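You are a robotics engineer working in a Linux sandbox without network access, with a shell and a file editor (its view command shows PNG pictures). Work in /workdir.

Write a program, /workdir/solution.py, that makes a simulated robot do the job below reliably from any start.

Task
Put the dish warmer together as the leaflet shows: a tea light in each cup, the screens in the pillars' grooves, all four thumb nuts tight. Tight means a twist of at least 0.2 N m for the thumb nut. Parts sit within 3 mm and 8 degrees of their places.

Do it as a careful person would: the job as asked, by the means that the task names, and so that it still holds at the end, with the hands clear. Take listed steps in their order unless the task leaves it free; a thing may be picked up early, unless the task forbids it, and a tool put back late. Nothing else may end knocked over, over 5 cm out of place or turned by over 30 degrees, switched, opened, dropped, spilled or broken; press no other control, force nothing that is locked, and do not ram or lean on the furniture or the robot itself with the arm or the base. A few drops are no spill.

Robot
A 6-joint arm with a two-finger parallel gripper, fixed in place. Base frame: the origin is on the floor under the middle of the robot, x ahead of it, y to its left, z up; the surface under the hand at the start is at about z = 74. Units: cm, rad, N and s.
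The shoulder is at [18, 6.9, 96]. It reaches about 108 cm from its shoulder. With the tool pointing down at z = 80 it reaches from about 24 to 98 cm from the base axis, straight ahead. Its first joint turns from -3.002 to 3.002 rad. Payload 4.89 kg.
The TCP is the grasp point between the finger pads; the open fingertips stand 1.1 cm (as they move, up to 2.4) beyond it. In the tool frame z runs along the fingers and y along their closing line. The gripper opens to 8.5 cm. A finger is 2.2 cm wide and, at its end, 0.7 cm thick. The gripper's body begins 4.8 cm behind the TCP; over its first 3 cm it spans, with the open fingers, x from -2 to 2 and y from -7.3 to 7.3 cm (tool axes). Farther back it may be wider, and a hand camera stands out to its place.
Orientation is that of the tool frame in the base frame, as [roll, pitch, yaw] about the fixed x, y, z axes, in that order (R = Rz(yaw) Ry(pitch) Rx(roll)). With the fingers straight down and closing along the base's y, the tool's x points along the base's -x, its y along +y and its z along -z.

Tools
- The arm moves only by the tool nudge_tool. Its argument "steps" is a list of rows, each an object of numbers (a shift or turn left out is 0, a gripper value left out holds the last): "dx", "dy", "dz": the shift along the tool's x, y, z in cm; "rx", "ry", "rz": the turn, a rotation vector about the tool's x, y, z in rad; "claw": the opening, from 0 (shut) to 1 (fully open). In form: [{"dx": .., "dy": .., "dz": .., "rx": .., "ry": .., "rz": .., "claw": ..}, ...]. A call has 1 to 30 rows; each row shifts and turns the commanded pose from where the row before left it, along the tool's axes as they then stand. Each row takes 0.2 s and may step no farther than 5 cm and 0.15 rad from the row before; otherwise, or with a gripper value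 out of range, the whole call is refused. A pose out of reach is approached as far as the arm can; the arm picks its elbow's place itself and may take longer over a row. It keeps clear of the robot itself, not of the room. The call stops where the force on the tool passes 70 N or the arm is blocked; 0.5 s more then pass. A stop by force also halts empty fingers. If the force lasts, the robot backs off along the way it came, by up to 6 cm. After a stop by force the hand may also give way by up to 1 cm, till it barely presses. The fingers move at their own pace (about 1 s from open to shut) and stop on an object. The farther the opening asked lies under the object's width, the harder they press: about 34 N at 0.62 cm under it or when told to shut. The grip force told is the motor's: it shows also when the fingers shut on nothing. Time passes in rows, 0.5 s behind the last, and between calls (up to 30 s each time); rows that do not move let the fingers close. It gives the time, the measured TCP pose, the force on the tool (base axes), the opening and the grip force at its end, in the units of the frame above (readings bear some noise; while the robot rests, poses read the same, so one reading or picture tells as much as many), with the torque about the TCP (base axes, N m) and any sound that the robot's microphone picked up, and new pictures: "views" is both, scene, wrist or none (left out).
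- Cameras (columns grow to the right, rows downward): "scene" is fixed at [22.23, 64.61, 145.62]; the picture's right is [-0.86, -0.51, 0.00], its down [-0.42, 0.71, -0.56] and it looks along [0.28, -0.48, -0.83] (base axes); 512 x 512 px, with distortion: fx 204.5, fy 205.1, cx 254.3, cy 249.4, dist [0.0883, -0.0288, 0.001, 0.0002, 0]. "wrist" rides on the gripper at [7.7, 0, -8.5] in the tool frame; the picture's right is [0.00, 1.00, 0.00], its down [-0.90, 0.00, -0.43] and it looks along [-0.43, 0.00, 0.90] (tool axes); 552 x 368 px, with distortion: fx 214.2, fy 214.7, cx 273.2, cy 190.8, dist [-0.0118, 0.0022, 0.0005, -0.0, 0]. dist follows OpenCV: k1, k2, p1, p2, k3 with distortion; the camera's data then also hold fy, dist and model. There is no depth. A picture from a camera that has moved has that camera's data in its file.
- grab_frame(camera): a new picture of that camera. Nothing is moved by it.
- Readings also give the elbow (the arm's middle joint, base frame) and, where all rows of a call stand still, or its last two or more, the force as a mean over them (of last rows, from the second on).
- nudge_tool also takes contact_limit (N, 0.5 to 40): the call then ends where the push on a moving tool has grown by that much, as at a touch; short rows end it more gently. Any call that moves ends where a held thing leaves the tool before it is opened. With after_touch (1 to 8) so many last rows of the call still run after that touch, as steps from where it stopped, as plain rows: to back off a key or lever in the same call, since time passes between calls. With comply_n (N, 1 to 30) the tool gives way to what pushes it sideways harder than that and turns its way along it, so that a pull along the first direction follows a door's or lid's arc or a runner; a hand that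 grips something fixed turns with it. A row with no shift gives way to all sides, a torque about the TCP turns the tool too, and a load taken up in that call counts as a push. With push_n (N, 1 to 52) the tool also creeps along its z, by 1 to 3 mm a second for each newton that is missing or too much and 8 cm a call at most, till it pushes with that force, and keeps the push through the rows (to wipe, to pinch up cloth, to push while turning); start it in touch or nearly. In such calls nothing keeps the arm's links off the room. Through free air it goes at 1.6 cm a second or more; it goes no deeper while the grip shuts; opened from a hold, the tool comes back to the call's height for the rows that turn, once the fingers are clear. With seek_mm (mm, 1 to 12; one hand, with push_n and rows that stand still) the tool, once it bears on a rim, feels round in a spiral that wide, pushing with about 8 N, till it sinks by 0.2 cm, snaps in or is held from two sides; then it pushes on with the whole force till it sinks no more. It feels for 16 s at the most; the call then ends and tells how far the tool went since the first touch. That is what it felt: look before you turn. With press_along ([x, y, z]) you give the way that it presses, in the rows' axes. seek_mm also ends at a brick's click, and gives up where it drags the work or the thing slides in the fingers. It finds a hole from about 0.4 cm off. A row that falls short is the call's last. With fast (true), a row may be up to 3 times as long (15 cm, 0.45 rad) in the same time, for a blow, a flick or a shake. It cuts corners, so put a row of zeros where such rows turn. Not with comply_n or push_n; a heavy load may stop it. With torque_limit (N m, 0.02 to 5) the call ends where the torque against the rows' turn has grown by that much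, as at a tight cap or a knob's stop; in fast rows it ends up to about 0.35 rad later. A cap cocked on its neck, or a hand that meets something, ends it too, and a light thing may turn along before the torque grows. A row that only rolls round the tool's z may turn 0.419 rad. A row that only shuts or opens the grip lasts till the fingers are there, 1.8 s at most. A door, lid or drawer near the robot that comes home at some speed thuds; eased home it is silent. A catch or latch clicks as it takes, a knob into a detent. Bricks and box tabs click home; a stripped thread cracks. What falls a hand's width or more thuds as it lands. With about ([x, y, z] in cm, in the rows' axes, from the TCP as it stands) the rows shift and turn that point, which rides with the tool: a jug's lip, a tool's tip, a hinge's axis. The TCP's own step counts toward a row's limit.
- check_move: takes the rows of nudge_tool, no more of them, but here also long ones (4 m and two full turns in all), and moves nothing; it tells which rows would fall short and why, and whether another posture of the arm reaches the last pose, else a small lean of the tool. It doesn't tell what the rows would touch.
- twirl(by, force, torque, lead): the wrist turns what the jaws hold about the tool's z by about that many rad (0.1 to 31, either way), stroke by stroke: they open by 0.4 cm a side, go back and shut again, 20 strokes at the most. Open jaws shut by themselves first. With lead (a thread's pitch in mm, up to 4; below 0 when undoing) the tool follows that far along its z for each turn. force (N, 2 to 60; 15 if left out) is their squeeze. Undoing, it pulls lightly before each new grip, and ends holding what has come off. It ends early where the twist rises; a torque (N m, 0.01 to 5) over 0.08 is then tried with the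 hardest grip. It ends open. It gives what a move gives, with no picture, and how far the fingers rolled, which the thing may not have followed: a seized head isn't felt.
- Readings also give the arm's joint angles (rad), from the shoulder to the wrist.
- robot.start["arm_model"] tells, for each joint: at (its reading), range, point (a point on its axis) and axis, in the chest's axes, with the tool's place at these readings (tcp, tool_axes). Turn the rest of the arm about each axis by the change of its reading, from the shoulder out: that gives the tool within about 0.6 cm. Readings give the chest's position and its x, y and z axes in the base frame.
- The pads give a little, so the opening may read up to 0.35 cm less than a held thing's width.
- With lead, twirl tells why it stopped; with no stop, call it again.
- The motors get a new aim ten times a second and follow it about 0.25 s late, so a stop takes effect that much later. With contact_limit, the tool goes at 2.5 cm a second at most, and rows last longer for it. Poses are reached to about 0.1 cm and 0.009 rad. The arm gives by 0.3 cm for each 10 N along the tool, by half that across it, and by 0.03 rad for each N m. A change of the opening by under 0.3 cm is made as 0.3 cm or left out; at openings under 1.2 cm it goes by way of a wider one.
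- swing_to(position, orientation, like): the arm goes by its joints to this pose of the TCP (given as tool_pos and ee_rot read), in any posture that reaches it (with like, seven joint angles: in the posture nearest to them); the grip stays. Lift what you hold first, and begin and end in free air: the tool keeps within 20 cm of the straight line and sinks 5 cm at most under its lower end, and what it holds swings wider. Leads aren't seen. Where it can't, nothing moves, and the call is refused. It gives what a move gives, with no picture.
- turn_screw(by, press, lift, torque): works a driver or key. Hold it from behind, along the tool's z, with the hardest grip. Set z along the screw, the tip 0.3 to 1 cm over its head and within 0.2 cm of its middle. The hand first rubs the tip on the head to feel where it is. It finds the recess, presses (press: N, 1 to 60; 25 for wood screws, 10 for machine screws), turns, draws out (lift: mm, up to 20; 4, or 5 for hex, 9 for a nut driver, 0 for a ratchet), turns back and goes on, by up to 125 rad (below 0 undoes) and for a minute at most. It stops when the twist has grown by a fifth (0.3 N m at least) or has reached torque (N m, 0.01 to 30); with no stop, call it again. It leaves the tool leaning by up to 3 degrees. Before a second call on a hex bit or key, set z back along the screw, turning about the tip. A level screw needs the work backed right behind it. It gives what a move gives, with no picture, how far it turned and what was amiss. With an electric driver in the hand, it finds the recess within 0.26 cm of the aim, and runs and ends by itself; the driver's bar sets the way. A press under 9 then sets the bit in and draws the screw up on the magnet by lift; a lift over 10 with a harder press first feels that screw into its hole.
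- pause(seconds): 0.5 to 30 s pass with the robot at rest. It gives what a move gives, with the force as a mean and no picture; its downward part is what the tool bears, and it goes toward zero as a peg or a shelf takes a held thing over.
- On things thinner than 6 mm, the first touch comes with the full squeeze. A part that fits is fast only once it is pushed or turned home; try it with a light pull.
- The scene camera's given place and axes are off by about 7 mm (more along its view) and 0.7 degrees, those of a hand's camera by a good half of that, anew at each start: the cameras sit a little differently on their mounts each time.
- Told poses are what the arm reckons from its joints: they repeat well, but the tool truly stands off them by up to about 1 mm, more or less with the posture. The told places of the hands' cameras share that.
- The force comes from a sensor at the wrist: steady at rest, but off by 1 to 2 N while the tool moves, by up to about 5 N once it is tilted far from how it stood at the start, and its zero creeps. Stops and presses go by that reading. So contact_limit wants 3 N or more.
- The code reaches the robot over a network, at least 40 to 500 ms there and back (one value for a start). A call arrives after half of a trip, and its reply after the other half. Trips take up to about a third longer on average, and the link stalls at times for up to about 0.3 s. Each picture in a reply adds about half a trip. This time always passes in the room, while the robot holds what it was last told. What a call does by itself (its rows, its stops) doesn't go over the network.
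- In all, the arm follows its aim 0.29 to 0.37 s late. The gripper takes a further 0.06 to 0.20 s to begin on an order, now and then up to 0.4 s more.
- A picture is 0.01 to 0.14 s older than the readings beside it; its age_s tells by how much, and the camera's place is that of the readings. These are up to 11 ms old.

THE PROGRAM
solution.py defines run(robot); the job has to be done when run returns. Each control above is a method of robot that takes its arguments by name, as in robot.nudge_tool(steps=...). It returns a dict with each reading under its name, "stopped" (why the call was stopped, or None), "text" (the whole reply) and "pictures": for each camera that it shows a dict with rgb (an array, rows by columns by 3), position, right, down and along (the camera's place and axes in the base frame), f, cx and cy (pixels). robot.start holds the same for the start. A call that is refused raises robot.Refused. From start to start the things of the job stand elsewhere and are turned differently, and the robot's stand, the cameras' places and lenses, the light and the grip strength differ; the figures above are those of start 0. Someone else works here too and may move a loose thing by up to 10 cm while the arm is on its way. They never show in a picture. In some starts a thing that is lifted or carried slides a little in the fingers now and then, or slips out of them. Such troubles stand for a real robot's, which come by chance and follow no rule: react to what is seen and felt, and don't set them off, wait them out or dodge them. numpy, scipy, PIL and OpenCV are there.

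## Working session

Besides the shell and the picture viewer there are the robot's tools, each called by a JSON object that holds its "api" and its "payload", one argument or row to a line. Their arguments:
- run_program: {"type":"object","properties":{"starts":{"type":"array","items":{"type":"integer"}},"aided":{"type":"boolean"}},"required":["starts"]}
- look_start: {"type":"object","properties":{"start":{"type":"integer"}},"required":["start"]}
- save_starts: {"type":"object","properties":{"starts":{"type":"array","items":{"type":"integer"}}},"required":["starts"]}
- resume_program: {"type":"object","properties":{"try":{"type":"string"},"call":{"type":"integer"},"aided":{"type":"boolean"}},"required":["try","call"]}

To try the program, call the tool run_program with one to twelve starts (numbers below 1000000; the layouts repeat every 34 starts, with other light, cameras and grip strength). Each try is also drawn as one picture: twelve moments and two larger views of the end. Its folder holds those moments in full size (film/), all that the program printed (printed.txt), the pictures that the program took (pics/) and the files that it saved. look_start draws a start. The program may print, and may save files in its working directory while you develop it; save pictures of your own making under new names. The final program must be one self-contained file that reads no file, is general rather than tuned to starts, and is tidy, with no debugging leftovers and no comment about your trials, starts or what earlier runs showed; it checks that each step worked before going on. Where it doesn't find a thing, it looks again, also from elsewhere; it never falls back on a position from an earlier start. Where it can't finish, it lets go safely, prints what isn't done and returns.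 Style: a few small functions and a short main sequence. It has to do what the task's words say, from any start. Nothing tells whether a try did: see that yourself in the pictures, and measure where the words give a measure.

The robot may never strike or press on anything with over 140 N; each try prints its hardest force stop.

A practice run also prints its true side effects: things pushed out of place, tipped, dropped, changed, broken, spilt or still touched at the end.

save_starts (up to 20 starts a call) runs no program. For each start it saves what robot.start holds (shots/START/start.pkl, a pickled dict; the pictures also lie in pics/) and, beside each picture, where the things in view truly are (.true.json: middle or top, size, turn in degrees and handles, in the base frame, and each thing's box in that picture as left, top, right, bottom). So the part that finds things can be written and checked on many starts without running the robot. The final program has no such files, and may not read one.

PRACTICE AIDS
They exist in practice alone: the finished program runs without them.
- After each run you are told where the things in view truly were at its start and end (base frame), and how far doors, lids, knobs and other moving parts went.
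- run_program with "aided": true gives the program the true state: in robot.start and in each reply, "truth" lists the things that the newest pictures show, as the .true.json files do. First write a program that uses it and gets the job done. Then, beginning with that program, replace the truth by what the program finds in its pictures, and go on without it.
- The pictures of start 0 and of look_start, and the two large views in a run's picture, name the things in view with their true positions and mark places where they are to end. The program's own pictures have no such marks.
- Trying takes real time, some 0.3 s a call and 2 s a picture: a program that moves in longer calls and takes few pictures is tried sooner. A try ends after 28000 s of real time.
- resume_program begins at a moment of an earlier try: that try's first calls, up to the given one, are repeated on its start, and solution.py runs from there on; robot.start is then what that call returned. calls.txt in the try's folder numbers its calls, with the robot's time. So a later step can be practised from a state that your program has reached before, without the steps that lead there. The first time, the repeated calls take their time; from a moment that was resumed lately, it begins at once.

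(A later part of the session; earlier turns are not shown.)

```bash
cd /workdir; cat dev/src/f_bench.py
```

```text
# ---------------------------------------------------------------- the table and what is on it

GROUND = np.dstack([*np.meshgrid(np.arange(150.0), np.arange(-125.0, 125)), np.full((250, 150), TABLE)])
CARRY_HEIGHT = 11.0


def at_ground(chart, points):
    return sample(chart.astype(np.float32), np.atleast_2d(points)[:, :2] - GROUND[0, 0, :2])


def slant(camera, points):
    ray = points - camera[:3, 3]
    return np.linalg.norm(ray[..., :2], axis=-1) / -ray[..., 2]


class Bench:
    """The arm, the things that it has seen, and charts of where it has seen bare table and paper.
    Mirages are sightings of fallen parts that came to nothing."""

    def __init__(self, robot):
        self.robot, self.arm, self.mount, self.calibrated = robot, Arm(robot), np.eye(4), False
        self.things, self.held, self.grip = [], None, None
        self.strayed, self.mirages, self.troubles = set(), [], 0
        self.seen, self.bare, self.white = np.zeros((3, *GROUND.shape[:2]), np.float32)

    def of(self, kind):
        return [thing for thing in self.things if thing.kind is kind]

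    @property
    def base(self):
        return self.of(BASE)[0]

    def seated(self, kind):
        return [thing for thing in self.base.riders if thing.kind is kind]

    def loose(self, kind):
        return [thing for thing in self.of(kind) if thing.seat is None]

    def missing(self, kind):
        return len(self.of(kind)) < kind.count

    def forget(self, thing):
        """Gives a part up as gone; from now on, parts of its kind may lie any way up."""
        self.things.remove(thing)
        self.strayed.add(thing.kind)
        self.mirages += [thing] * (thing.fallen and not thing.held)

    def release(self):
        """Notes that the hand has left its part where it is."""
        if self.held:
            self.held.pose, self.held.held, self.held = self.arm.tool @ self.grip, False, None

    def others(self, *left_out):
        riders = [rider for thing in left_out if thing for rider in thing.riders]
        return [thing for thing in self.things if thing not in left_out and thing not in riders]

    def cloud(self, *left_out):
        points = [thing.points for thing in self.others(self.held, *left_out)]
        return np.vstack(points + [np.zeros((1, 3))])

    def boxes(self, opening):
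        """The boxes of the hand and of what it holds."""
        if not self.held:
            return hand_boxes(opening)
        load = carry(self.grip, self.held.kind.points)
        return np.vstack([hand_boxes(opening), [(load.min(0), load.max(0))]])

    def table(self, with_robot=True):
        """For each cell, how far it lies inside the table as far as seen, or the room round the robot."""
        cells = np.argwhere(cv2.erode(np.uint8(self.bare > 0.7), np.ones((5, 5))))[:, ::-1]
        room = circle(25, *(SHOULDER - GROUND[0, 0])[:2]) if with_robot or not len(cells) else []
        hull = cv2.fillConvexPoly(np.zeros(self.bare.shape, np.uint8), cv2.convexHull(np.int32([*cells, *room])), 1)
        return cv2.distanceTransform(hull, cv2.DIST_L2, 5)

    def view(self):
        pictures = self.arm.reply.get("pictures") or self.robot.grab_frame(camera="wrist")["pictures"]
        if self.held:
            self.held.pose = self.arm.tool @ self.grip
        return View(pictures["wrist"], self.arm.tool, self.arm.opening, self.mount)

    def routes(self, goal, boxes):
        """Ways to goal, the plainest first: straight, or up, across and down."""
        def aloft(tool, height, radius):
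            inward = max(0, math.dist(tool[:2, 3], SHOULDER[:2]) - radius) * heading(azimuth(tool[:3, 3]))
            return shifted(tool, max(0, TABLE + height - lowest(tool, boxes)) * UP - inward)
        if apart(self.arm.aim, goal) < 10 and clearance(self.arm.aim, boxes, self.cloud()) > 0.5:
            yield [goal]
        for height, radius in itertools.product((CARRY_HEIGHT, 16, 22, 29), (120, 86, 80, 68)):
            first, last = (aloft(tool, height, radius) for tool in (self.arm.aim, goal))
            yield [first, last, goal]
            way = straight_way(first, last)
            middle = way[len(way) // 2]
            middle[:2, 3] = (SHOULDER + 50 * heading(azimuth(middle[:3, 3])))[:2]
            yield [first, middle, last, goal]

    def travel(self, goal, opening=None):
        """Takes the hand to goal by a clear way, and returns the picture from there."""
        now, then = self.boxes(self.arm.opening), self.boxes(opening or self.arm.opening)
        cloud = self.cloud()
        wanted = 0.8 * min(2, clearance(self.arm.aim, now, cloud), clearance(goal, then, cloud))
        for route in self.routes(goal, np.vstack([now, then])):
            legs = [straight_way(a, b, 2)[1:] for a, b in zip([self.arm.aim] + route, route)]
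            if all(clearance(tool, now if leg is legs[0] else then, cloud) >= max(wanted, 0)
                   for leg in legs for tool in leg):
                for i, tool in enumerate(route):
                    if tool is goal or not np.allclose(tool, self.arm.aim, atol=0.05) and not np.allclose(tool, goal):
                        self.arm.move(tool, opening if i or tool is goal else None, look=tool is goal)
                return self.view()
        raise Trouble("there is no clear way for the hand")


def chart(bench, view):
    pixels = view.project(GROUND)
    shown = sample(view.clear, pixels) * (slant(view.camera, GROUND) < 1.5)
    bench.seen += shown
    bench.bare += shown * sample(view.masks["table"], pixels)
    bench.white += shown * sample(view.masks["pale"], pixels)


def follow(bench, view, target=None):
    """Corrects the places of the loose parts that the picture shows well, and forgets those that are gone."""
    for thing in bench.others(bench.held):
        kind, before, others = thing.kind, thing.pose, bench.others(thing)
        in_view = not thing.fallen and slant(view.camera, thing.middle) < 1.0
        if thing.seat is None and kind in KINDS[1:] and (thing is target or in_view) and not (thing.fallen and kind is SCREEN):
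            if view.edges(thing, others)[2] > (0.2 if thing is target else 0.7):
                turns = np.linspace(-0.04, 0.04, 9 if kind is SCREEN else 3) if kind.period or abs(thing.up[2]) < 0.5 else (0,)
                if settle(thing, view, 1.0 + kind.large, turns, others)[0] < thing.sure - 0.25:
                    thing.pose = before
                    if thing is target or not kind.large:
                        bench.forget(thing)


def plausible(bench, view, thing, likeness, taken):
    """Tells whether a guess is worth a closer check. One of a fallen part has to meet more.
    A screen that has left the rack may lie on anything."""
    if thing.fallen:
        taken = taken + bench.of(RACK)
        if (likeness < (0.62 if thing.kind.colour == "pale" else 0.42) or at_ground(bench.table(False), thing.middle) < 0.5
                or any(leaflet.gap(thing.middle) == 0 for leaflet in bench.of(LEAFLET))):
            return False
    if thing.kind is SCREEN and bench.of(RACK):
        taken = [other for other in taken if other.kind is SCREEN]
        if not thing.fallen or view.hidden(thing.middle[None], taken)[0]:
            return False
    return slant(view.camera, thing.middle) < 1.2 and all(other.gap(thing.middle) > 0.8 for other in taken)


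def sightings(bench, view, kind, centre, span, others):
    """Parts of this kind that the picture shows on the table round centre where none of the others is, the surest first."""
    strayed, found = kind in bench.strayed and [other.kind for other in others].count(kind) < kind.count, []
    for rest in RESTS[kind][:None if strayed else 1]:
        taken = [other for other in others if other.kind in KINDS]
        for guess, likeness in guesses(view, kind, rest, (*centre[:2], TABLE), span):
            thing = Thing(kind, guess)
            if plausible(bench, view, thing, likeness, taken):
                taken += [thing] * kind.large
                score, shown = settle(thing, view, 1.5 if kind.large else 1.0, rest.turns, others)
                lenient = strayed and not thing.fallen
                if ((score > thing.sure - 0.1 * lenient or kind.large and likeness > 0.68) and shown > 0.65
                        and (kind is SCREEN and thing.fallen
                             or on_table(thing, view, others) > (0.1 if kind is SCREEN else 0.3 if lenient else 0.5))):
                    found.append(thing)
    return sorted(found, key=lambda thing: -evidence(thing, view, others))


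def spots_on_base(bench, view, kind, centre, span):
    """Parts of this kind on the base round centre, by their colour alone, for they may lean; the likeliest first."""
    alike, eye = [other for other in bench.things if other.kind.colour == kind.colour], view.camera[:3, 3]
    options = [(likeness + 0.1 * (rest is RESTS[kind][0]), Thing(kind, guess), rest) for rest in RESTS[kind]
               for guess, likeness in guesses(view, kind, rest, centre, span)]
    for likeness, thing, rest in sorted(options, key=lambda option: -option[0]):
        behind = eye + (thing.middle - eye) * (eye[2] - TABLE) / (eye[2] - thing.middle[2])
        if (likeness > 0.55 and slant(view.camera, thing.middle) < 1.0 and bench.base.gap(thing.middle) < 0.8
                and not view.hidden(behind[None], alike)[0]):
            settle(thing, view, 0.4, rest.turns, bench.things)
            yield thing


def identify(bench, view, target):
    """Sees from close by how a part lies that may have fallen."""
    others = bench.others(target)
    for thing in sightings(bench, view, target.kind, target.middle, 3, others)[:1]:
        if target.gap(thing.middle) < 3:
            agrees = thing.pose[:3, 2] @ target.pose[:3, 2] > -0.5
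            target.pose = (thing if agrees else thing.turned_over()).pose
    if wrong_way_up(target, view, others):
        target.pose = target.turned_over().pose


def notice(bench, view, target=None):
    """Brings what is known of the table up to date with a picture."""
    if target and target.kind in bench.strayed and not target.kind.large:
        identify(bench, view, target)
    follow(bench, view, target)
    for kind in KINDS:
        if bench.missing(kind) or not kind.large:
            for thing in sightings(bench, view, kind, view.tool[:3, 3], 40 if bench.missing(kind) else 10, bench.things):
                if all(other.gap(thing.middle) > 0.5 for other in bench.of(kind) + bench.mirages * thing.fallen):
                    bench.things.append(thing)
    screens = bench.loose(SCREEN)
    if len(screens) == 2 and apart(screens[0].pose, screens[1].pose) < 6 and not (bench.calibrated and SCREEN in bench.strayed):
        rack = upright(*(screens[0].middle + screens[1].middle)[:2] / 2, TABLE, yaw_of(screens[0].pose))
        bench.things = bench.others(*bench.of(RACK)) + [Thing(RACK, rack)]


def viewpoints(bench):
    """Poses high over the table, clear of its walls."""
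    inside = bench.table()
    for radius, angle, lean in itertools.product((38, 50, 62, 74, 84), np.arange(-1.6, 1.7, 0.16), (-0.25, 0, 0.25)):
        tool = hand_pose((SHOULDER + radius * heading(angle)) * (1, 1, 0) + 104 * UP, angle, lean * heading(angle))
        if reachable(tool) and at_ground(inside, [tool[:3, 3], *posture(tool)[3]]).min() > 13:
            yield tool


def survey(bench, looks=25):
    """Looks down on the table, round the known parts first and ever more steeply.
    After each look it yields whether it has covered their surroundings."""
    view, cells = bench.view(), GROUND[::3, ::3]
    clear, on_hand = cv2.erode(view.clear, np.ones((25, 25))), inverse(view.tool) @ view.camera

    def slants(tool):
        steep = slant(tool @ on_hand, cells)
        return np.where((sample(clear, view.project(cells, tool @ on_hand)) > 0.5) & (steep < 1.0), steep, 3.0)

    best = slants(view.tool)
    for _ in range(looks):
        chart(bench, view)
        notice(bench, view)
        gaps = [thing.gap(cells) for thing in bench.things if thing.kind in KINDS]
        wanted = np.exp(-(np.min(gaps, axis=0) / 22) ** 2) + 0.02 if gaps else 1
        wanted *= ((bench.table() > 0) | (bench.seen < 0.5))[::3, ::3]
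        gains = [(np.sum(wanted * np.maximum(best - slants(tool), 0)), tool) for tool in viewpoints(bench)]
        if not gains:
            raise Trouble("the camera shows no table")
        gain, tool = max(gains, key=lambda option: option[0] / (150 + apart(option[1], view.tool)))
        yield np.sum(wanted * (best - slants(tool) > 1.5)) < 15
        view = bench.travel(tool, FULL_OPENING)
        best = np.minimum(best, slants(tool))


def find_leaflet(bench):
    """Finds the leaflet's stand by its lower margin, which has table before it and at both ends."""
    paper = (bench.white - bench.bare) / np.maximum(bench.seen, 1)
    offsets = np.dstack([*np.meshgrid(*[np.arange(-28.0, 29)] * 2), np.zeros((57, 57))])
    options = []
    for yaw in azimuth(bench.base.middle) + np.arange(-1.3, 1.3, 0.03):
        x, y = offsets @ heading(yaw), abs(offsets @ heading(yaw + math.pi / 2))
        margin, front, ends = (part / part.sum() for part in (
            (abs(x - 2) < 2) & (y < 21), (abs(x + 2) < 2) & (y < 21), (abs(x - 1.5) < 1.5) & (abs(y - 24) < 3)))
        score = cv2.filter2D(paper, -1, margin - front - 0.5 * ends) * (bench.base.gap(GROUND) < 30)
        options.append((score.max(), upright(*GROUND.reshape(-1, 3)[score.argmax()], yaw)))
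    score, place = max(options, key=lambda option: option[0])
    if score > 1:
        bench.things.append(Thing(LEAFLET, place))


def over(bench, place, yaw, height, lean=0.0, aside=0.0):
    """Yields the pose, if there is one, from which the camera faces a place on the table."""
    place = (*place[:2], TABLE + height) + (3 - 22 * lean) * heading(yaw) + aside * heading(yaw + math.pi / 2)
    tools = [hand_pose(place - back * heading(azimuth(place)), yaw, lean * heading(yaw)) for back in range(0, 25, 3)]
    boxes, cloud = bench.boxes(bench.arm.opening), bench.cloud()
    yield from itertools.islice((tool for tool in tools if clearance(tool, boxes, cloud) > 2), 1)


def look_below(bench):
    """Looks from higher up at the table under the hand."""
    for tool in over(bench, bench.arm.aim[:3, 3], yaw_and_lean(bench.arm.aim)[0], 20):
        notice(bench, bench.travel(tool, FULL_OPENING))


def look_down_on(bench, thing):
    """Finds a part on the base anew from straight above, where its place does not depend on its height."""
    yaw = azimuth(thing.middle) + 1.5 * (bench.troubles % 3 - 1)
    for tool in over(bench, thing.middle + 4.7 * heading(yaw), yaw, thing.floor - TABLE + 15):
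        view = bench.travel(tool, FULL_OPENING)
        spots = spots_on_base(bench, view, thing.kind, (*thing.middle[:2], thing.floor), 2)
        return next((spot for spot in spots if apart(spot.pose, thing.pose) < 4), None)


def calibrate(bench):
    """Finds how the camera truly sits on the hand, from views of the base from all sides."""
    base, ahead = bench.base, azimuth(bench.base.middle)
    spots = ((0, 29), (0, 22, 0, 9), (0, 22, 0, -9), (-1.3, 18), (-2.6, 22), (-2.6, 14), (0, 16, 0.3), (0, 14), (1.3, 18), (2.6, 22))
    views = [bench.travel(tool, FULL_OPENING) for turn, *rest in spots for tool in over(bench, base.middle, ahead + turn, *rest)]
    others = bench.others(base)
    for view in views[:1]:
        sweep(base, view, level_shifts(base, view, 2.5), (0, -0.04, 0.04), others)
    for reaches in ((10, 8, 6, 4, 3), (3, 2, 1.5, 1.5)):
        fit(base, views, base.pose, (1, 1, 0, 0, 0, 0.05), others, (0.5, 0.5, 0.5, 0.01, 0.01, 0.01), reaches)
    if len(views) < 5 or np.mean([support(base, view, others)[0] for view in views]) < 0.55:
        raise Trouble("the views of the base do not agree")
    bench.mount, bench.calibrated, bench.strayed = inverse(views[0].told) @ views[0].camera, True, set()
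    for view in views[:3]:
        notice(bench, view)


def get_bearings(bench):
    bench.things = []
    for covered in survey(bench):
        if covered and not any(map(bench.missing, KINDS)):
            break
    if not bench.of(BASE):
        raise Trouble("the base was not found")
    find_leaflet(bench)
    calibrate(bench)
```

```bash
cd /workdir; cat dev/src/g_hand.py
```

```text
# ---------------------------------------------------------------- taking and putting down

ANY_LEAN = ALL_ROUND
OPEN_BY, RELEASE_BY = 1.7, 1.1


def pinch_pose(kind, pinch, lean):
    """The tool in the part's frame, leaning about its closing line."""
    x, y, tips, yaw, width, roll = (*pinch, 0)[:6]
    half = min(kind.middle[2], tips + 0.5)
    tip = (x, y, half + (tips - half) * math.cos(lean)) + math.sin(lean) * heading(yaw)
    return pose(turn=(roll, 0, 0)) @ hand_pose(tip, yaw, lean * heading(yaw)) @ pose((0, 0, -tip_depth(width)))


def backed(tool):
    """The tool drawn back along itself, as far as the reach allows."""
    ways = [tool @ pose((0, 0, -back)) for back in (7, 5.5, 4)]
    return next((way for way in ways if reachable(way)), ways[-1])


def grips(bench, thing, goals, pinches, leans):
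    """The ways to grip the thing so that the hand stays off the table here, and at one of the goals
    meets it only just before the thing does."""
    def level(tool):
        return tool[2, 2] < -0.5 and abs(tool[2, 1]) < 0.2
    floors = [carry(place, thing.kind.points)[:, 2].min() for place in (thing.pose, *goals)]
    for pinch, lean in itertools.product(pinches, leans):
        start, fingers = pinch_pose(thing.kind, pinch, lean), hand_boxes(pinch[4])
        if not (level(thing.pose @ start) and reachable(thing.pose @ start)):
            continue
        for goal, floor in zip(goals, floors[1:]):
            hold = start
            if level(goal @ hold):
                for place, limit in ((thing.pose, max(TABLE, floors[0] + min(0.18, pinch[2]))), (goal, floor - 0.25)):
                    lift = max(0, limit - lowest(place @ hold, fingers))
                    hold = inverse(place) @ raised(place @ hold, lift)
                if math.dist(hold[:3, 3], start[:3, 3]) < (1.5 if thing.kind.large else 0.9):
                    yield thing.pose @ hold, goal @ hold, pinch[4]


def best_grip(bench, thing, goals, pinches, leans):
    """The tool's pose at the thing and at a goal, and the width there, with the most room
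    for the hand and for the camera's sight. After each trouble it favours another side."""
    cloud, rooms = bench.cloud(thing), {}

    def room(tool, opening, above):
        key = (tool.round(2).tobytes(), opening)
        if key not in rooms:
            ways = raised(tool, above), raised(tool, 3), backed(tool)
            rooms[key] = min(clearance(way, hand_boxes(opening), cloud) for way in ways)
        return rooms[key]

    def effort(grip):
        here, there, width = grip
        return (sum(8 * math.acos(min(1, -tool[2, 2])) ** 2 + 0.1 * posture(tool)[1] ** 2 for tool in (here, there))
                + 0.15 * abs(posture(here)[1] - posture(bench.arm.tool)[1]) + width / 2
                + 0.3 * bench.troubles * math.cos(posture(here)[1] + 2.4 * bench.troubles)
                + 0.1 * math.dist(carry(there, (7.7, 0, 0))[:2], bench.base.middle[:2]))

    best, most = None, 0.1
    for grip in sorted(grips(bench, thing, goals, pinches, leans), key=effort):
        free = min(room(grip[0], grip[2] + OPEN_BY, 0), room(grip[1], grip[2] + RELEASE_BY, 1.0),
                   0.3 + clearance(grip[0], SIGHT_LINE, cloud), 1.0)
        if free > most + 0.02:
            best, most = grip, free
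        if most == 1.0:
            break
    return best


def shut_on(bench, thing, width):
    """Shuts the fingers, on a tea light's thin foil only gently."""
    bench.arm.fingers(width - 0.4 if thing.kind is TEA else 0, look=True)


def missed(bench, thing, how):
    """A part that the fingers miss may lie another way up. One missed again and again is sought anew."""
    bench.strayed.add(thing.kind)
    if bench.troubles > 1 and thing.kind is not BASE:
        bench.forget(thing)
    raise Trouble(how)


def take(bench, thing, goals, pinches, leans=(0,)):
    """Looks at the thing from close by and grips it. Returns the goal that this grip suits, or
    None where no grip suits any, or the closer look shows the thing to lie another way up."""
    arm, name, up = bench.arm, thing.kind.name, thing.up
    for looks in range(6):
        grip = best_grip(bench, thing, goals, pinches, leans)
        if grip is None or thing.up @ up < 0.95:
            return None
        here, there, width = grip
        if looks and apart(backed(here), arm.tool) < 1.5 and np.linalg.norm(turn_of(here @ inverse(arm.tool))) < 0.15:
            break
        notice(bench, bench.travel(backed(here), width + OPEN_BY), thing)
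        if thing not in bench.things:
            raise Trouble(f"the {name} is not where it was seen")
    else:
        raise Trouble(f"the looks at the {name} do not agree")
    arm.move(backed(here), width + OPEN_BY)
    if arm.move(here, step=1.5, touch=6) and math.dist(arm.tool[:3, 3], here[:3, 3]) > 0.3:
        missed(bench, thing, f"the fingers met something over the {name}")
    shut_on(bench, thing, width)
    empty = arm.opening < 0.1 or arm.reply["grasp_force"] < 2
    if empty or abs(arm.opening - width) > (0.7 if thing.fallen and thing.kind.large else 0.35):
        missed(bench, thing, f"the fingers shut to {arm.opening:.1f} cm on the {name}")
    return there @ inverse(here) @ thing.pose if hold(bench, thing, here) else None


def hold(bench, thing, aim):
    """Sees how the thing sits in the fingers that shut on it at aim. Lets go if it is the other way up."""
    bench.held, bench.grip, thing.held = thing, inverse(aim) @ thing.pose, True
    bench.grip[2, 3] += (inverse(bench.arm.tool) @ aim)[2, 3]
    view = bench.view()
    if thing.kind is SCREEN and bench.arm.opening < 1:
        check_screen(bench, view)
    elif thing.kind in bench.strayed and not thing.kind.large and wrong_way_up(thing, view):
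        let_go(bench)
        thing.pose = thing.turned_over().pose
    else:
        fit_held(bench, view, (0.15, 0.08, 0.02, 0, 0, 0.01))
    if bench.base.gap(thing.middle) > 0:
        thing.home = thing.pose
    return thing.held


def fit_held(bench, view, doubt):
    frame = view.tool.copy()
    frame[:3, 3] = carry(view.tool, (0, 0, tip_depth(bench.arm.opening) - 0.7))
    fit(bench.held, [view], frame, doubt, bench.others(bench.held), reaches=(4, 2, 1.5))
    bench.grip = inverse(view.tool) @ bench.held.pose


def check_held(bench, view):
    """Sees whether the part has slid down in the fingers, and where it is now."""
    thing, before = bench.held, bench.held.pose
    sweep(thing, view, np.outer(np.arange(0, 1.2, 0.1), -UP))
    doubt = (0.03, 0.04, 0.15, 0, 0.04 if thing.kind is PILLAR else 0.005, 0.01)
    if before[2, 3] - thing.pose[2, 3] < 0.15:
        thing.pose, doubt = before, (0.04, 0.04, 0.02, 0, 0.003, 0.004)
    fit_held(bench, view, doubt)
    if support(thing, view)[0] < 0.3:
        raise Trouble(f"the {thing.kind.name} does not show in the fingers")


def check_screen(bench, view):
    """Sees how far along a level screen is held, by where it stops standing out from both sides:
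    at the corner of its top and, seen from beyond its end, again at that of its foot."""
    screen, along = bench.held, np.arange(8.3, 12.5, 0.02)
    fit_held(bench, view, (0, 0.05, 0, 0, 0, 0.004))
    way = np.sign(screen.pose[:3, 0] @ view.tool[:3, 0])
    lines = carry(screen.pose, [[(way * x, y, SCREEN.size[2]) for x in along] for y in (-0.3, 0, 0.3)])
    left, top, right = sample(view.light, view.project(lines)) ** 0.45
    ridge = np.minimum(np.linalg.norm(top - left, axis=1), np.linalg.norm(top - right, axis=1))
    before, after = (np.convolve(ridge, half, "valid") for half in np.repeat(np.eye(2)[::-1], 5, axis=1) / 5)
    ends, drops = along[4:-5] + 0.01, (before - after) / (before + after + 0.3)
    eye = carry(inverse(screen.pose), view.camera[:3, 3]) * (way, 1, 1)
    feet = ends + np.maximum(eye[0] - ends, 0) * SCREEN.size[2] / eye[2]
    end = ends[np.argmax(drops + 0.6 * np.interp(feet, ends, drops))]
    bench.grip = bench.grip @ pose((way * (end - SCREEN.size[0] / 2), 0, 0))
    screen.pose = view.tool @ bench.grip
    if support(screen, view)[0] < 0.3:
        raise Trouble("the screen does not show in the fingers")


def let_go(bench):
    bench.release()
    bench.arm.fingers(bench.arm.opening + RELEASE_BY)
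    bench.arm.move(backed(bench.arm.aim), step=2, look=True)


def put_down(bench, goal):
    """Sets the held part down by touch, however it sits in the fingers."""
    tool, thing = goal @ inverse(bench.grip), bench.held
    bench.travel(raised(tool, 6))
    for _ in range(3):
        bench.arm.move(raised(tool, -0.6), step=1, touch=8 if thing.kind is SCREEN else 4)
        if bench.arm.tool[2, 3] < tool[2, 3] + 0.5:
            break
    let_go(bench)
    thing.pose = goal


def free_places(bench, thing):
    """Places on bare table in easy reach, the near and roomy ones first."""
    bare = cv2.erode(cv2.morphologyEx(np.uint8(bench.bare > 0.7), cv2.MORPH_CLOSE, np.ones((7, 7))), np.ones((15, 15)))
    cells = GROUND[(bare > 0) & (bench.table() > 18) & (abs(np.linalg.norm(GROUND - SHOULDER, axis=2) - 65) < 18)]
    room = np.min([other.gap(cells) for other in bench.others(thing)], axis=0) - thing.kind.size.max() / 2
    return cells[np.argsort(np.linalg.norm(cells - thing.middle, axis=1) - 8 * np.minimum(room, 20))]


def as_it_lies(thing):
    return shifted(thing.pose, -thing.middle * (1, 1, 0) - thing.floor * UP)


def put_back(bench):
    """Sets the held part down at its home or, if the hand has no room or reach for that, at a free place."""
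    arm, thing, cloud = bench.arm, bench.held, bench.cloud()
    arm.move(raised(arm.aim, max(0.5, TABLE + CARRY_HEIGHT - lowest(arm.aim, bench.boxes(arm.opening)))))
    places = [thing.home] + [upright(*place, yaw) @ as_it_lies(Thing(thing.kind, thing.home))
                             for place in free_places(bench, thing)[:1] for yaw in ALL_ROUND]
    put_down(bench, max(places, key=lambda place: all(
        clearance(raised(place @ inverse(bench.grip), z), hand_boxes(arm.opening), cloud) > 0 for z in (0, CARRY_HEIGHT))))


def fetch(bench, thing):
    """Sets a small part down at a free place: upright if one grip can do that, else on its edge,
    which is half way there, else as it lies but turned. A pillar is alike at both ends."""
    kind, up, place = thing.kind, thing.up, free_places(bench, thing)[0]
    standing = [np.eye(4)] + [Rest(kind, FLIPPED).pose] * (kind is PILLAR)
    on_edge = [Rest(kind, ON_EDGE).pose @ pose(turn=spin * UP) for spin in ALL_ROUND[:12] if up[2] < -0.5]
    for rests, yaws, handles in ((standing, ALL_ROUND[::3], ()), (on_edge, ALL_ROUND[::3], ()),
                                 ([as_it_lies(thing)], ALL_ROUND[5:13:2], kind.handles)):
        goals = [upright(*place, yaw) @ rest for yaw in yaws for rest in rests]
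        goal = take(bench, thing, goals, [*kind.pinches, *handles], ANY_LEAN)
        if goal is not None:
            put_down(bench, goal)
            if kind is PILLAR and thing.up[2] < -0.5:
                thing.pose = thing.turned_over().pose
            return
        if thing.up @ up < 0.95:
            return
    bench.forget(thing)


def lift_off(bench, thing):
    """Takes a small part off the base however it lies there, and sees how it comes to lie on the table."""
    arm, kind, place = bench.arm, thing.kind, free_places(bench, thing)[0]
    goals = [upright(*place, yaw) @ as_it_lies(thing) for yaw in ALL_ROUND[::6]]
    grip = best_grip(bench, thing, goals, [*kind.pinches, *kind.handles], ANY_LEAN)
    if grip is None:
        raise Trouble(f"there is no room to grip the {kind.name} that lies on the base")
    here, there, width = grip
    bench.travel(backed(here), width + OPEN_BY)
    arm.move(here, step=1.5, touch=6)
    shut_on(bench, thing, width)
    if arm.opening < 1:
        raise Trouble(f"the fingers missed the {kind.name} that lies on the base")
    bench.things.append(thing)
    bench.held, bench.grip, thing.held = thing, inverse(arm.tool) @ thing.pose, True
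    thing.home = there @ inverse(here) @ thing.pose
    put_down(bench, thing.home)
    bench.things.remove(thing)
    look_below(bench)


def first_legs(bench, thing, farthest, near_enough):
    """The first legs of clear ways over the table, straight or else with one bend, after which a
    large part is near_enough; the short ones first."""
    cloud, inside = bench.cloud(thing), bench.table(False)
    cloud = cloud[(cloud[:, 2] < TABLE + thing.kind.size[2]) & (thing.gap(cloud) < farthest + 3)]
    wanted = min(2.0, 0.9 * thing.gap(cloud).min(initial=3))
    legs = [length * heading(azimuth(thing.middle) + math.pi + turn) for length in np.linspace(0, farthest, 14)[1:]
            for turn in sorted(np.linspace(-1.6, 1.6, 17), key=abs)]

    def clear(start, leg):
        return (at_ground(inside, thing.middle + start + leg) > 6
                and all(thing.gap(cloud - start - share * leg).min(initial=3) >= wanted for share in np.linspace(1, 0.1, 10)))

    def last_legs(start):
        return (leg for leg in legs if np.linalg.norm(start + leg) < farthest + 0.1
                and near_enough(shifted(thing.pose, start + leg)) and clear(start, leg))

    yield from last_legs(0)
    yield from (leg for leg in legs if clear(0, leg) and list(itertools.islice(last_legs(leg), 1)))


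def drag(bench, thing, farthest, force, near_enough):
    """Draws a large part over the table toward a place where it is near_enough."""
    pinches, leans = [*thing.kind.pinches, *thing.kind.handles], np.arange(-6, 7) * math.pi / 18
    for leg in itertools.islice(first_legs(bench, thing, farthest, near_enough), 12):
        if take(bench, thing, [shifted(thing.pose, leg)], pinches, leans) is not None:
            bench.arm.move(shifted(bench.arm.aim, leg), step=1, touch=force)
            let_go(bench)
            thing.pose = upright(*thing.pose[:2, 3], TABLE, yaw_of(thing.pose))
            return
    raise Trouble(f"there is no clear way to draw the {thing.kind.name} nearer")


# ---------------------------------------------------------------- a fallen screen

SCOOP_OPENING = 3.0
SCREEN_LEANS = (0, 0.17, -0.17, 0.35, -0.35)


def face_shows(sheet, view, others):
    """The solid angle of what is in view of a screen's face, and that of the part of it that has its colour."""
    points = carry(sheet.pose, [(x, 0, z) for x in spread(-10.4, 10.4, 20) for z in spread(0, 4.6, 10)])
    pixels, rays = view.project(points), points - view.camera[:3, 3]
    angles = abs(rays @ sheet.pose[:3, 1]) / np.linalg.norm(rays, axis=1) ** 3 * sample(view.clear, pixels)
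    angles *= ~view.hidden(points, others) & (points[:, 2] > TABLE - 0.3)
    return angles.sum(), angles @ sample(view.masks[SHEET.colour], pixels)


def fit_fallen(place, views, others):
    """The screen near a place, at any height and slope, that explains most of the pictures, if any does."""
    options, screens = [], [other for other in others if other.kind is SCREEN]
    for view, roll, floor in itertools.product(views, np.arange(-2, 4) * math.pi / 6, (0.5, 2.5)):
        rest = Rest(SHEET, (roll, 0, 0), (0.3, 0.7), floor)
        sheets = (Thing(SHEET, guess) for guess, _ in guesses(view, SHEET, rest, (*place[:2], TABLE), 6))
        for sheet in itertools.islice((sheet for sheet in sheets if not view.hidden(sheet.middle[None], screens)[0]), 1):
            settle(sheet, view, 1.0, rest.turns, others)
            frame = upright(*sheet.middle, yaw_of(sheet.pose))
            fit(sheet, views, frame, (0.5, 0.5, 1, 0.3, 0.1, 0.05), others, reaches=(9, 6, 4, 3, 2, 1.5))
            shown, matched = np.sum([face_shows(sheet, view, others) for view in views], axis=0)
            edges = np.mean([support(sheet, view, others)[0] for view in views])
            top = sheet.middle + sheet.pose[:3, 2] * np.sign(sheet.up[2]) * SHEET.middle[2]
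            new = all(np.linalg.norm(other.points - top, axis=1).min() > 0.6 for other in screens)
            if new and edges > 0.52 and matched > 0.55 * shown > 0.02:
                options.append(((2 * matched - shown) * (edges - 0.45), Thing(SCREEN, sheet.pose)))
    return max(options, key=lambda option: option[0], default=(0, None))[1]


def find_fallen(bench, place, yaw):
    """Looks at a place from three sides, and notes and returns the screen that lies or stands there.
    Its pose is so chosen that its y and z point upward."""
    yaw = azimuth(place) + wrap(yaw - azimuth(place), math.pi)
    views = [bench.travel(tool, FULL_OPENING) for aside in (-8, 8, 0) for tool in over(bench, place, yaw, 17, 0, aside)]
    screen = fit_fallen(place, views, bench.things)
    if screen is None:
        return None
    screen = screen if screen.up[2] > 0 else screen.turned_over()
    screen.pose = raised(screen.pose, max(0, TABLE - screen.floor)) @ pose(turn=math.pi * (screen.up[1] < 0) * UP)
    if not screen.fallen:
        screen.pose = upright(*carry(screen.pose, SCREEN.size[2] * UP) - SCREEN.size[2] * UP, yaw_of(screen.pose))
    bench.things.append(screen)
    return screen


def search_screens(bench):
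    """Measures fallen screens anew, and looks for missing ones at the rack and on the base."""
    fallen = [screen for screen in bench.loose(SCREEN) if screen.fallen]
    bench.things = bench.others(*fallen)
    for place in (*fallen, *bench.of(RACK), bench.base):
        if bench.missing(SCREEN):
            find_fallen(bench, place.middle, yaw_of(place.pose))


def scoops(bench, screen, lying, goals):
    """The ways to slide one finger under the screen's upper edge and tip it up about the lower one.
    Each is the tool's pose under the edge, its pose for shutting, the screen's pose then, and a goal."""
    plate = [(x, y, PLATE_TOP) for x in spread(-13.5, 13.5, 36) for y in spread(-7.5, 7.5, 20)]
    cloud, boxes = np.vstack([bench.cloud(screen), carry(bench.base.pose, plate)]), hand_boxes(SCOOP_OPENING)

    def clear(*tools):
        return all(lowest(tool, boxes) > TABLE + 0.05 and clearance(tool, boxes, cloud) > 0.05 for tool in tools)

    sides = [side for side in (lying, Thing(SCREEN, lying).turned_over().pose) if side[2, 2] > -0.15]
    for (tips, gap), x, slope, lean, side, yaw in itertools.product(
            ((2.6, 0.5), (3.0, 0.5), (3.3, 0.35)), (2, 1.1, 2.8, 0.3, 3.6), (0.6, 0.8, 1.1, 1.35), SCREEN_LEANS, sides, LENGTHWISE):
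        way, rise = np.sign(side[2, 1]), max(0, slope - math.asin(side[2, 2]))
        grip = pinch_pose(SCREEN, (-x * math.cos(yaw), 0, tips, yaw, 0.3), lean)
        tipped = side @ pose(turn=(-way * rise, 0, 0))
        aside = way * tipped[:3, 1] * (SCOOP_OPENING / 2 - 0.15 - gap)
        under = shifted(tipped @ grip, (side - tipped)[:3, 2] * SCREEN.size[2] + aside)
        if rise < 0.75 and clear(under, backed(under), tipped @ grip, raised(tipped @ grip, 3)):
            for goal in goals:
                if all(clearance(raised(goal @ grip, z), hand_boxes(1.4), cloud) > 0.5 for z in (1, 9)):
                    yield under, tipped @ grip, tipped, goal


def scoop(bench, screen, under, shut, tipped):
    arm = bench.arm
    bench.travel(backed(under), SCOOP_OPENING)
    arm.move(under, step=1, touch=6)
    arm.move(shut, step=0.7)
    arm.fingers(0)
    arm.move(raised(arm.aim, 1.5), step=1, look=True)
    if not 0.1 < arm.opening < 0.7:
        raise Trouble("the fingers did not get the fallen screen by its faces")
    screen.pose = raised(tipped, 1.5)
    try:
        hold(bench, screen, arm.aim)
    finally:
        slots = [rack.pose @ slot @ pose(turn=yaw * UP) for rack in bench.of(RACK) for slot in SLOTS for yaw in LENGTHWISE]
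        slots = [slot for slot in slots if reachable(slot @ inverse(bench.grip))
                 and all(apart(slot, other.pose) > 2 for other in bench.of(SCREEN) if other is not screen)]
        screen.home = slots[0] if slots else upright(*free_places(bench, screen)[0], yaw_of(tipped))


def prop_up(bench, screen, goals):
    """Takes a fallen screen by its long edges and lets it slide off the tea lights, so that it comes
    to lean on them with its foot at the pillars. Tells whether there was room for that."""
    def sloping(frame, y, z, slope):
        return frame @ pose((0, y, z), (math.pi / 2 - slope, 0, 0))

    slope = math.asin(screen.up[2])
    width = SCREEN.size[2] * math.cos(slope) + SCREEN.size[1] * math.sin(slope)
    pinches = [(x, -SCREEN.size[2] / 2 * math.cos(slope), -0.45, yaw, width, slope - math.pi / 2)
               for x in (0, -5, 5, -9, 9, -10, 10) for yaw in LENGTHWISE]
    for frame in (bench.base.pose @ upright(0, 0, PLATE_TOP, yaw) for yaw in LENGTHWISE):
        free = all(carry(inverse(frame), other.middle)[1] < 0 for other in bench.seated(SCREEN))
        if free and any(scoops(bench, screen, sloping(frame, 4.4, 0.1, 0.74), goals)):
            if take(bench, screen, [sloping(frame, 4.0, 3.0, slope)], pinches, SCREEN_LEANS) is not None:
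                put_down(bench, sloping(frame, 4.0, 1.35, 0.5))
                return True
    return False


def shove(bench, screen):
    """Draws a fallen screen to where it has more room, with the shut fingers pressed on it."""
    cloud, arm = bench.cloud(screen), bench.arm
    ways = [6 * heading(yaw_of(screen.pose) + turn) for turn in ALL_ROUND if abs(math.sin(turn)) * screen.up[2] < 0.3]
    ways.sort(key=lambda way: sum((screen.gap(cloud - share * way) < room).sum() for share, room in ((0.3, 0.1), (0.6, 0.1), (1, 2))))
    for way, lean, yaw in itertools.product(ways[:6], (0, 0.3), ALL_ROUND[::2]):
        tool = hand_pose(screen.middle, yaw, lean * heading(azimuth(screen.middle))) @ pose((0, 0, -tip_depth(0)))
        if all(clearance(at, hand_boxes(0), cloud) > 0.3 for at in (backed(tool), tool, shifted(tool, way))):
            bench.travel(backed(tool), 0)
            arm.move(tool @ pose((0, 0, 0.5)), step=1, touch=4)
            arm.move(shifted(arm.aim, way), step=0.5, push=7)
            arm.move(backed(arm.aim))
            screen.pose = shifted(screen.pose, way)
            return
    raise Trouble("there is no room for the hand at the fallen screen")


def take_fallen(bench, screen, goals):
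    """Grips a fallen screen by its faces, if need be after propping it up for that. Returns the goal
    that the grip suits, or None where it is not there or there is no room at it."""
    for _ in range(3):
        bench.things.remove(screen)
        sighted, screen = screen, find_fallen(bench, screen.middle, yaw_of(screen.pose))
        if screen is None:
            return bench.mirages.append(sighted)
        if not screen.fallen:
            return take(bench, screen, goals, SCREEN.pinches, SCREEN_LEANS)
        if screen.up[2] > 0.2 or bench.troubles % 2:
            for *poses, goal in scoops(bench, screen, screen.pose, goals):
                scoop(bench, screen, *poses)
                return goal
        if not prop_up(bench, screen, goals):
            return None
```

```bash
cd /workdir; cat dev/src/h_job.py
```

```text
# ---------------------------------------------------------------- putting parts on the base

TRIES, MOST_STEPS = 10, 70


def fit_base(bench, views, span=1.2, turns=(0, -0.04, 0.04)):
    """Finds the base's exact place, and with it that of the parts on it."""
    base, before = bench.base, bench.base.pose
    others = bench.others(base)
    if support(base, views[0], others)[0] < 0.5:
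        sweep(base, views[0], level_shifts(base, views[0], span), turns, others)
    fit(base, views, base.pose, (0.15, 0.15, 0, 0, 0, 0.01), others)
    if max(support(base, view, others)[0] for view in views) < 0.5:
        base.pose = before
        raise Trouble("the base is not where it was seen")


def bring(bench, seat, entry):
    """Carries the held part over its seat, and measures both from there."""
    def hover():
        return raised(bench.base.pose @ seat @ inverse(bench.grip), entry + 2.5)
    bench.arm.move(raised(bench.arm.aim, 3), step=1.5)
    height = CARRY_HEIGHT + 4 + hover()[2, 3] - lowest(hover(), bench.boxes(8))
    views = []
    for tool in (*over(bench, bench.base.middle, yaw_and_lean(hover())[0], height), hover()):
        views.insert(0, bench.travel(tool))
        if bench.held.kind is not SCREEN:
            check_held(bench, views[0])
        fit_base(bench, views)
    bench.arm.dial(hover(), 0.003 if bench.held.kind.large else 0.01)
    return bench.base.pose @ seat


def height_over(bench, goal):
    return (bench.arm.tool @ bench.grip)[2, 3] - goal[2, 3]


def lower(bench, goal, height, touch=None):
    """Shifts the held part to so far over goal, without turning it."""
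    arm = bench.arm
    place = goal[:3, 3] + height * UP - (arm.tool @ bench.grip)[:3, 3] + arm.tool[:3, 3]
    return arm.move(shifted(arm.aim, place - arm.aim[:3, 3]), step=1 if touch else 2, touch=touch)


def nearby(goal, steps):
    """Poses round goal, the nearest first, so many steps off in its x, y and yaw."""
    grid = np.unique(np.array(list(itertools.product(range(-2, 3), repeat=3))) * np.sign(steps), axis=0)
    return [goal @ upright(x, y, 0, yaw) for x, y, yaw in np.array(sorted(grid, key=np.linalg.norm)[:33]) * steps]


def aim_at(bench, place, height):
    if bench.held.kind.large:
        bench.arm.dial(raised(place @ inverse(bench.grip), height), 0.003)
    lower(bench, place, height)


def feel_in(bench, goal, entry, depth, enough=0.27):
    """Tries the part at goal and round it until it sinks by depth, or at least enough, past the height entry."""
    for place in nearby(goal, (0.12, 0.12, 0.007 * bench.held.kind.large)):
        aim_at(bench, place, entry + 0.5)
        if not lower(bench, place, entry - depth, touch=4) or height_over(bench, goal) < entry - enough:
            return place
        lower(bench, place, entry + 0.5)
    raise Trouble(f"the {bench.held.kind.name} does not go into its place")


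def sinks_home(bench, place):
    for force in (5, 8, 12, 12, 12):
        if height_over(bench, place) > 0.1:
            lower(bench, place, -0.5, touch=force)
        if height_over(bench, place) < 0.35:
            return True
    return False


def press_home(bench, place):
    if not sinks_home(bench, place):
        raise Trouble(f"the {bench.held.kind.name} sticks {height_over(bench, place):.1f} cm over its seat")


def put_cup(bench, seat):
    press_home(bench, feel_in(bench, bring(bench, seat, RING_HEIGHT), RING_HEIGHT, RING_HEIGHT))


def put_tea(bench, seat):
    rim_height = 1.5 - CUP_FLOOR
    feel_in(bench, bring(bench, seat, rim_height), rim_height, 0.6)


def put_on_rods(bench, seat):
    entry = ROD_TOP - seat[2, 3]
    press_home(bench, feel_in(bench, bring(bench, seat, entry), entry, 0.8))


def put_pillar(bench, seat):
    """Slides the pillar down its rod; one that is on its rod already is only turned."""
    goal = bench.base.pose @ seat
    if apart(bench.held.pose, goal) < 0.8:
        bench.arm.dial(shifted(goal, (bench.held.pose - goal)[:3, 3]) @ inverse(bench.grip), 0.01)
    else:
        put_on_rods(bench, seat)


def level_screen(bench, goal):
    """Presses the held screen on the plate between cups and pillars, which sets it level in the fingers."""
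    beside = shifted(goal, 1.75 * goal[:3, 1] * np.sign(goal[:3, 1] @ (bench.base.middle - goal[:3, 3])))
    lower(bench, beside, PILLAR_HEIGHT + 2)
    if not lower(bench, beside, -2.2, touch=9) or height_over(bench, goal) > 1.5:
        raise Trouble("the screen does not meet the plate")
    now = bench.arm.tool @ bench.grip
    bench.grip = inverse(bench.arm.tool) @ upright(*now[:2, 3], goal[2, 3], yaw_of(now))
    bench.arm.move(raised(bench.arm.aim, PILLAR_HEIGHT + 0.8), step=2, look=True)
    check_screen(bench, bench.view())


def put_screen(bench, seat):
    """One end alone on a pillar only tilts the screen in the fingers, with a slight push and a twist."""
    goal = bring(bench, seat, PILLAR_HEIGHT)
    level_screen(bench, goal)
    for place in nearby(goal, (0.12, 0.08, 0.006))[:11]:
        aim_at(bench, place, PILLAR_HEIGHT + 0.6)
        idle = bench.arm.load
        blocked = lower(bench, place, PILLAR_HEIGHT - 0.7, touch=4)
        push, twist = np.split(bench.arm.load - idle, 2)
        if not blocked and push[2] + 10 * abs(twist @ goal[:3, 1]) < 2.7 and sinks_home(bench, place):
            return
        lower(bench, place, 2 * PILLAR_HEIGHT + 1.3 - height_over(bench, goal))
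        level_screen(bench, goal)
    raise Trouble("the screen does not go into its grooves")


def put_nut(bench, seat):
    """Screws the nut down; one that is on its rod already is only gripped anew, over the rod's middle.
    Fingers that slip on it before the first twist is reached try a lesser one."""
    entry = ROD_TOP - seat[2, 3]
    if apart(bench.held.pose, bench.base.pose @ seat) < 0.8:
        bench.arm.fingers(bench.arm.opening + RELEASE_BY)
        bench.arm.move(shifted(bench.arm.aim, (bench.base.pose @ seat - bench.arm.tool)[:3, 3] * (1, 1, 0)))
    else:
        goal = feel_in(bench, bring(bench, seat, entry), entry, 1.1, 0.37)
        if height_over(bench, goal) < 0.3:
            raise Trouble("the thumb nut does not meet the thread")
    bench.release()
    for torque in [0.3] * 6 + [0.24] * 4:
        why = bench.arm.read(bench.robot.twirl(by=20, lead=THREAD_PITCH, torque=torque))["stopped"]
        bench.arm.lose_aim()
        if why and "torque asked" in why:
            return
        if why and "nothing" in why:
            break
    raise Trouble("the thumb nut does not screw down tight")


def side_views(bench, thing):
    """Clear poses over the thing, turned well away from the hand's present one."""
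    yaw = yaw_and_lean(bench.arm.tool)[0]
    height = max(thing.floor + 9.8, TABLE + CARRY_HEIGHT + 3) + 6 * thing.kind.large
    tools = [hand_pose((*thing.middle[:2], height) + 2 * heading(yaw + turn), yaw + turn) for turn in (1.3, -1.3, 2.2, -2.2)]
    tools = [tool for tool in tools if clearance(tool, hand_boxes(FULL_OPENING), bench.cloud()) > 1.5]
    return sorted(tools, key=lambda tool: math.dist(carry(tool, (7.7, 0, 0)), bench.base.middle) + abs(posture(tool)[1]))


def sits_right(bench, thing, seat, views):
    """Measures where on the base the part is, and tells whether that is its seat."""
    fit_base(bench, views)
    thing.pose, others = bench.base.pose @ seat, bench.others(thing)
    if thing.kind is SCREEN:
        doubt = (0, 0.1, 0, 0, 0, 0.01)
    else:
        doubt = (0.2, 0.2, 0.2, 0.04, 0.04, 0.1 * (thing.kind.period > 0))
        sweep(thing, views[-1], level_shifts(thing, views[-1], 0.4), (0,), others)
    fit(thing, views, thing.pose, doubt, others)
    off = inverse(bench.base.pose @ seat) @ thing.pose
    return (max(support(thing, view, others)[0] for view in views) > 0.45
            and np.linalg.norm(off[:2, 3]) < 0.3 and abs(off[2, 3]) < 0.3 and np.linalg.norm(turn_of(off)) < 0.09)


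def check_seat(bench, thing, seat):
    """Looks at a part from two sides. If it is in its seat, notes it as a rider of the base and tells so."""
    thing.pose, first = bench.base.pose @ seat, bench.view()
    bench.things = bench.others(thing) + [thing]
    for tool in side_views(bench, thing) + [bench.arm.aim]:
        if sits_right(bench, thing, seat, [first, bench.travel(tool, FULL_OPENING)]):
            found, play = inverse(bench.base.pose) @ thing.pose, 0.06 if thing.kind is PILLAR else 0.2
            thing.seat = upright(*np.clip(found[:2, 3], seat[:2, 3] - play, seat[:2, 3] + play), seat[2, 3], yaw_of(found))
            thing.pose = bench.base.pose @ thing.seat
            bench.base.riders.append(thing)
            return True
    bench.forget(thing)
    return False


def search_plate(bench, kind, seat):
    """Looks for a missing small part on the base, on the plate and at its seat's height, and takes it off."""
    for turn, floor in itertools.product((0, 1.5), {PLATE_TOP, seat[2, 3]}):
        for tool in over(bench, bench.base.middle, azimuth(bench.base.middle) + turn, 24):
            spots = spots_on_base(bench, bench.travel(tool, FULL_OPENING), kind, raised(bench.base.pose, floor)[:3, 3], 14)
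            for thing in filter(None, (look_down_on(bench, spot) for spot in itertools.islice(spots, 2))):
                return lift_off(bench, thing)


def fell_into_seat(bench, kind, seat):
    """Looks for a missing part on the base, and tells whether it is in place. A nut on its rod, or
    a large part that sits amiss, is noted as loose; other parts are taken off."""
    thing = Thing(kind, raised(bench.base.pose @ seat, 0.4 * (kind is NUT)))
    views = (bench.travel(tool, FULL_OPENING) for tool in side_views(bench, thing)[:2])
    shows = any(coloured(thing, view, bench.things) > 0.4 for view in views)
    if shows and kind is not NUT and check_seat(bench, Thing(kind, thing.pose), seat):
        return True
    if kind is SCREEN:
        search_screens(bench)
    elif shows and kind in (NUT, GRATE):
        bench.things.append(thing)
    elif shows:
        lift_off(bench, look_down_on(bench, thing) or thing)
    elif kind is not GRATE:
        search_plate(bench, kind, seat)
    return False


def pick_out(bench, kind):
    """The loose parts of this kind, those on the base and the near ones first; looks for one if none is known."""
    if not bench.loose(kind) and not any(bench.loose(kind) for _ in survey(bench)):
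        bench.mirages = []
        raise Trouble(f"no {kind.name} was found")
    return sorted(bench.loose(kind), key=lambda thing: (bench.base.gap(thing.middle) > 0, not thing.fallen, math.dist(thing.middle, SHOULDER)))


def take_one(bench, kind, goals):
    """Takes a part of this kind, if need be after setting it right or nearer. Returns the goal that the grip suits."""
    for _ in range(10):
        things = pick_out(bench, kind)
        for thing in things[:1 if bench.base.gap(things[0].middle) == 0 else None]:
            if thing not in bench.things:
                continue
            if kind is SCREEN and thing.fallen:
                goal = take_fallen(bench, thing, goals)
            else:
                goal = take(bench, thing, goals, kind.pinches, SCREEN_LEANS if kind is SCREEN else (0,))
            if goal is not None:
                return goal
        thing = pick_out(bench, kind)[0]
        if kind is GRATE:
            drag(bench, thing, 39, 10, lambda place: math.dist(place[:2, 3], SHOULDER[:2]) < 87)
        elif kind is not SCREEN:
            fetch(bench, thing)
        elif thing.fallen:
            shove(bench, thing)
        elif (goal := take(bench, thing, goals, kind.handles, SCREEN_LEANS)) is not None:
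            return goal
    raise Trouble(f"the {kind.name} cannot be gripped")


def pillars_straight(bench):
    """Notes each pillar as loose that has been turned on its rod, and tells whether none has."""
    seated = bench.seated(PILLAR)
    for pillar in seated:
        play = 0.35 if any(screen.gap(pillar.middle) < 2 for screen in bench.seated(SCREEN)) else math.pi
        for tool in over(bench, pillar.middle, azimuth(pillar.middle), 16):
            view, before = bench.travel(tool, FULL_OPENING), pillar.pose
            score = settle(pillar, view, 0.5, np.arange(-play, play, 0.07), bench.others(pillar))[0]
            if score > 0.6 and abs(wrap(yaw_of(pillar.pose) - yaw_of(bench.base.pose) - math.pi * (pillar.seat[0, 3] > 0))) > 0.1:
                bench.base.riders.remove(pillar)
                pillar.seat = None
            else:
                pillar.pose = before
    return bench.seated(PILLAR) == seated


def install(bench, kind, seat, put):
    if bench.missing(kind) and fell_into_seat(bench, kind, seat):
        return
    if kind is GRATE and not bench.troubles and not pillars_straight(bench):
        return
    seats = [seat @ pose(turn=turn * UP) for turn in np.arange(0, 6.2, kind.period or math.pi / 12)]
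    goal, thing = take_one(bench, kind, [bench.base.pose @ seat for seat in seats]), bench.held
    seat = min(seats, key=lambda seat: np.linalg.norm(turn_of(bench.base.pose @ seat @ inverse(goal))))
    put(bench, seat)
    let_go(bench)
    if not check_seat(bench, thing, seat):
        raise Trouble(f"the {kind.name} does not show in its place")


def farthest_rod(base_pose):
    return max(math.dist(carry(base_pose, (*rod, 0))[:2], SHOULDER[:2]) for rod in RODS)


def draw_base_in(bench):
    """Draws the base nearer by its middle cup, so that the hand can stand upright over every rod."""
    drag(bench, bench.base, 7, 22, lambda place: farthest_rod(place) < 88.7)
    fit_base(bench, [bench.view()])


def seats(bench):
    """Every part's seat on the base and the way to put it there, in the order of the leaflet."""
    for x in RINGS:
        yield CUP, upright(x, 0, PLATE_TOP), put_cup
    for cup in bench.seated(CUP):
        yield TEA, upright(*cup.seat[:2, 3], PLATE_TOP + CUP_FLOOR), put_tea
    for x, y in RODS:
        yield PILLAR, upright(x, y, PLATE_TOP, math.pi * (x > 0)), put_pillar
    for side in sorted((1, -1), key=lambda side: side * bench.base.pose[:3, 1] @ (SHOULDER - bench.base.middle)):
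        one, other = (carry(p.seat, (1.3, 0, 0)) for p in bench.seated(PILLAR) if p.seat[1, 3] * side > 0)
        yield SCREEN, upright(*(one + other) / 2, math.atan((one - other)[1] / (one - other)[0])), put_screen
    yield GRATE, upright(0, 0, PLATE_TOP + PILLAR_HEIGHT), put_on_rods
    for x, y in RODS:
        yield NUT, upright(x, y, PLATE_TOP + PILLAR_HEIGHT + RAIL), put_nut


def next_step(bench):
    if not bench.calibrated:
        return get_bearings,
    for kind, seat, put in seats(bench):
        if all(apart(thing.seat, seat) > 1 for thing in bench.seated(kind)):
            if kind is PILLAR and farthest_rod(bench.base.pose) > 89.3 and not bench.seated(PILLAR):
                return draw_base_in,
            return install, kind, seat, put


def free_hand(bench, trouble):
    thing = bench.held
    if thing and "left the tool" in str(trouble):
        if thing.kind is not BASE:
            bench.forget(thing)
        bench.release()
        bench.robot.pause(seconds=3)
    if bench.held and thing.kind is not BASE:
        if bench.troubles <= TRIES:
            return put_back(bench)
        bench.arm.move(raised(bench.arm.aim, TABLE - thing.floor - 1), step=1, touch=4)
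    let_go(bench)


def look_again(bench):
    """Looks from high above at where the hand is, and at the base."""
    look_below(bench)
    if bench.calibrated:
        search_screens(bench)
        for tool in over(bench, bench.base.middle, azimuth(bench.base.middle), 27):
            fit_base(bench, [bench.travel(tool, FULL_OPENING)], 11, np.arange(-0.6, 0.6, 0.04))
        if len(bench.seated(SCREEN)) < SCREEN.count:
            pillars_straight(bench)


def recover(bench, trouble):
    """Frees the hand and looks round, as often as that takes or is allowed."""
    while bench.troubles < TRIES + 2:
        print(f"Trouble: {trouble}.")
        bench.troubles += 1
        try:
            free_hand(bench, trouble)
            return look_again(bench)
        except Exception as error:
            trouble = error


def run(robot):
    bench = Bench(robot)
    for _ in range(MOST_STEPS):
        step = next_step(bench)
        if step is None or bench.troubles >= TRIES:
            break
        try:
            step[0](bench, *step[1:])
            bench.troubles = 0
        except Exception as trouble:
            recover(bench, trouble)
    seated = [thing.kind for thing in bench.things if thing.seat is not None]
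    left = [f"{kind.count - seated.count(kind)} x {kind.name}" for kind in KINDS[1:] if seated.count(kind) < kind.count]
    print("Not in place: " + ", ".join(left) if left else "The dish warmer is put together.")
```

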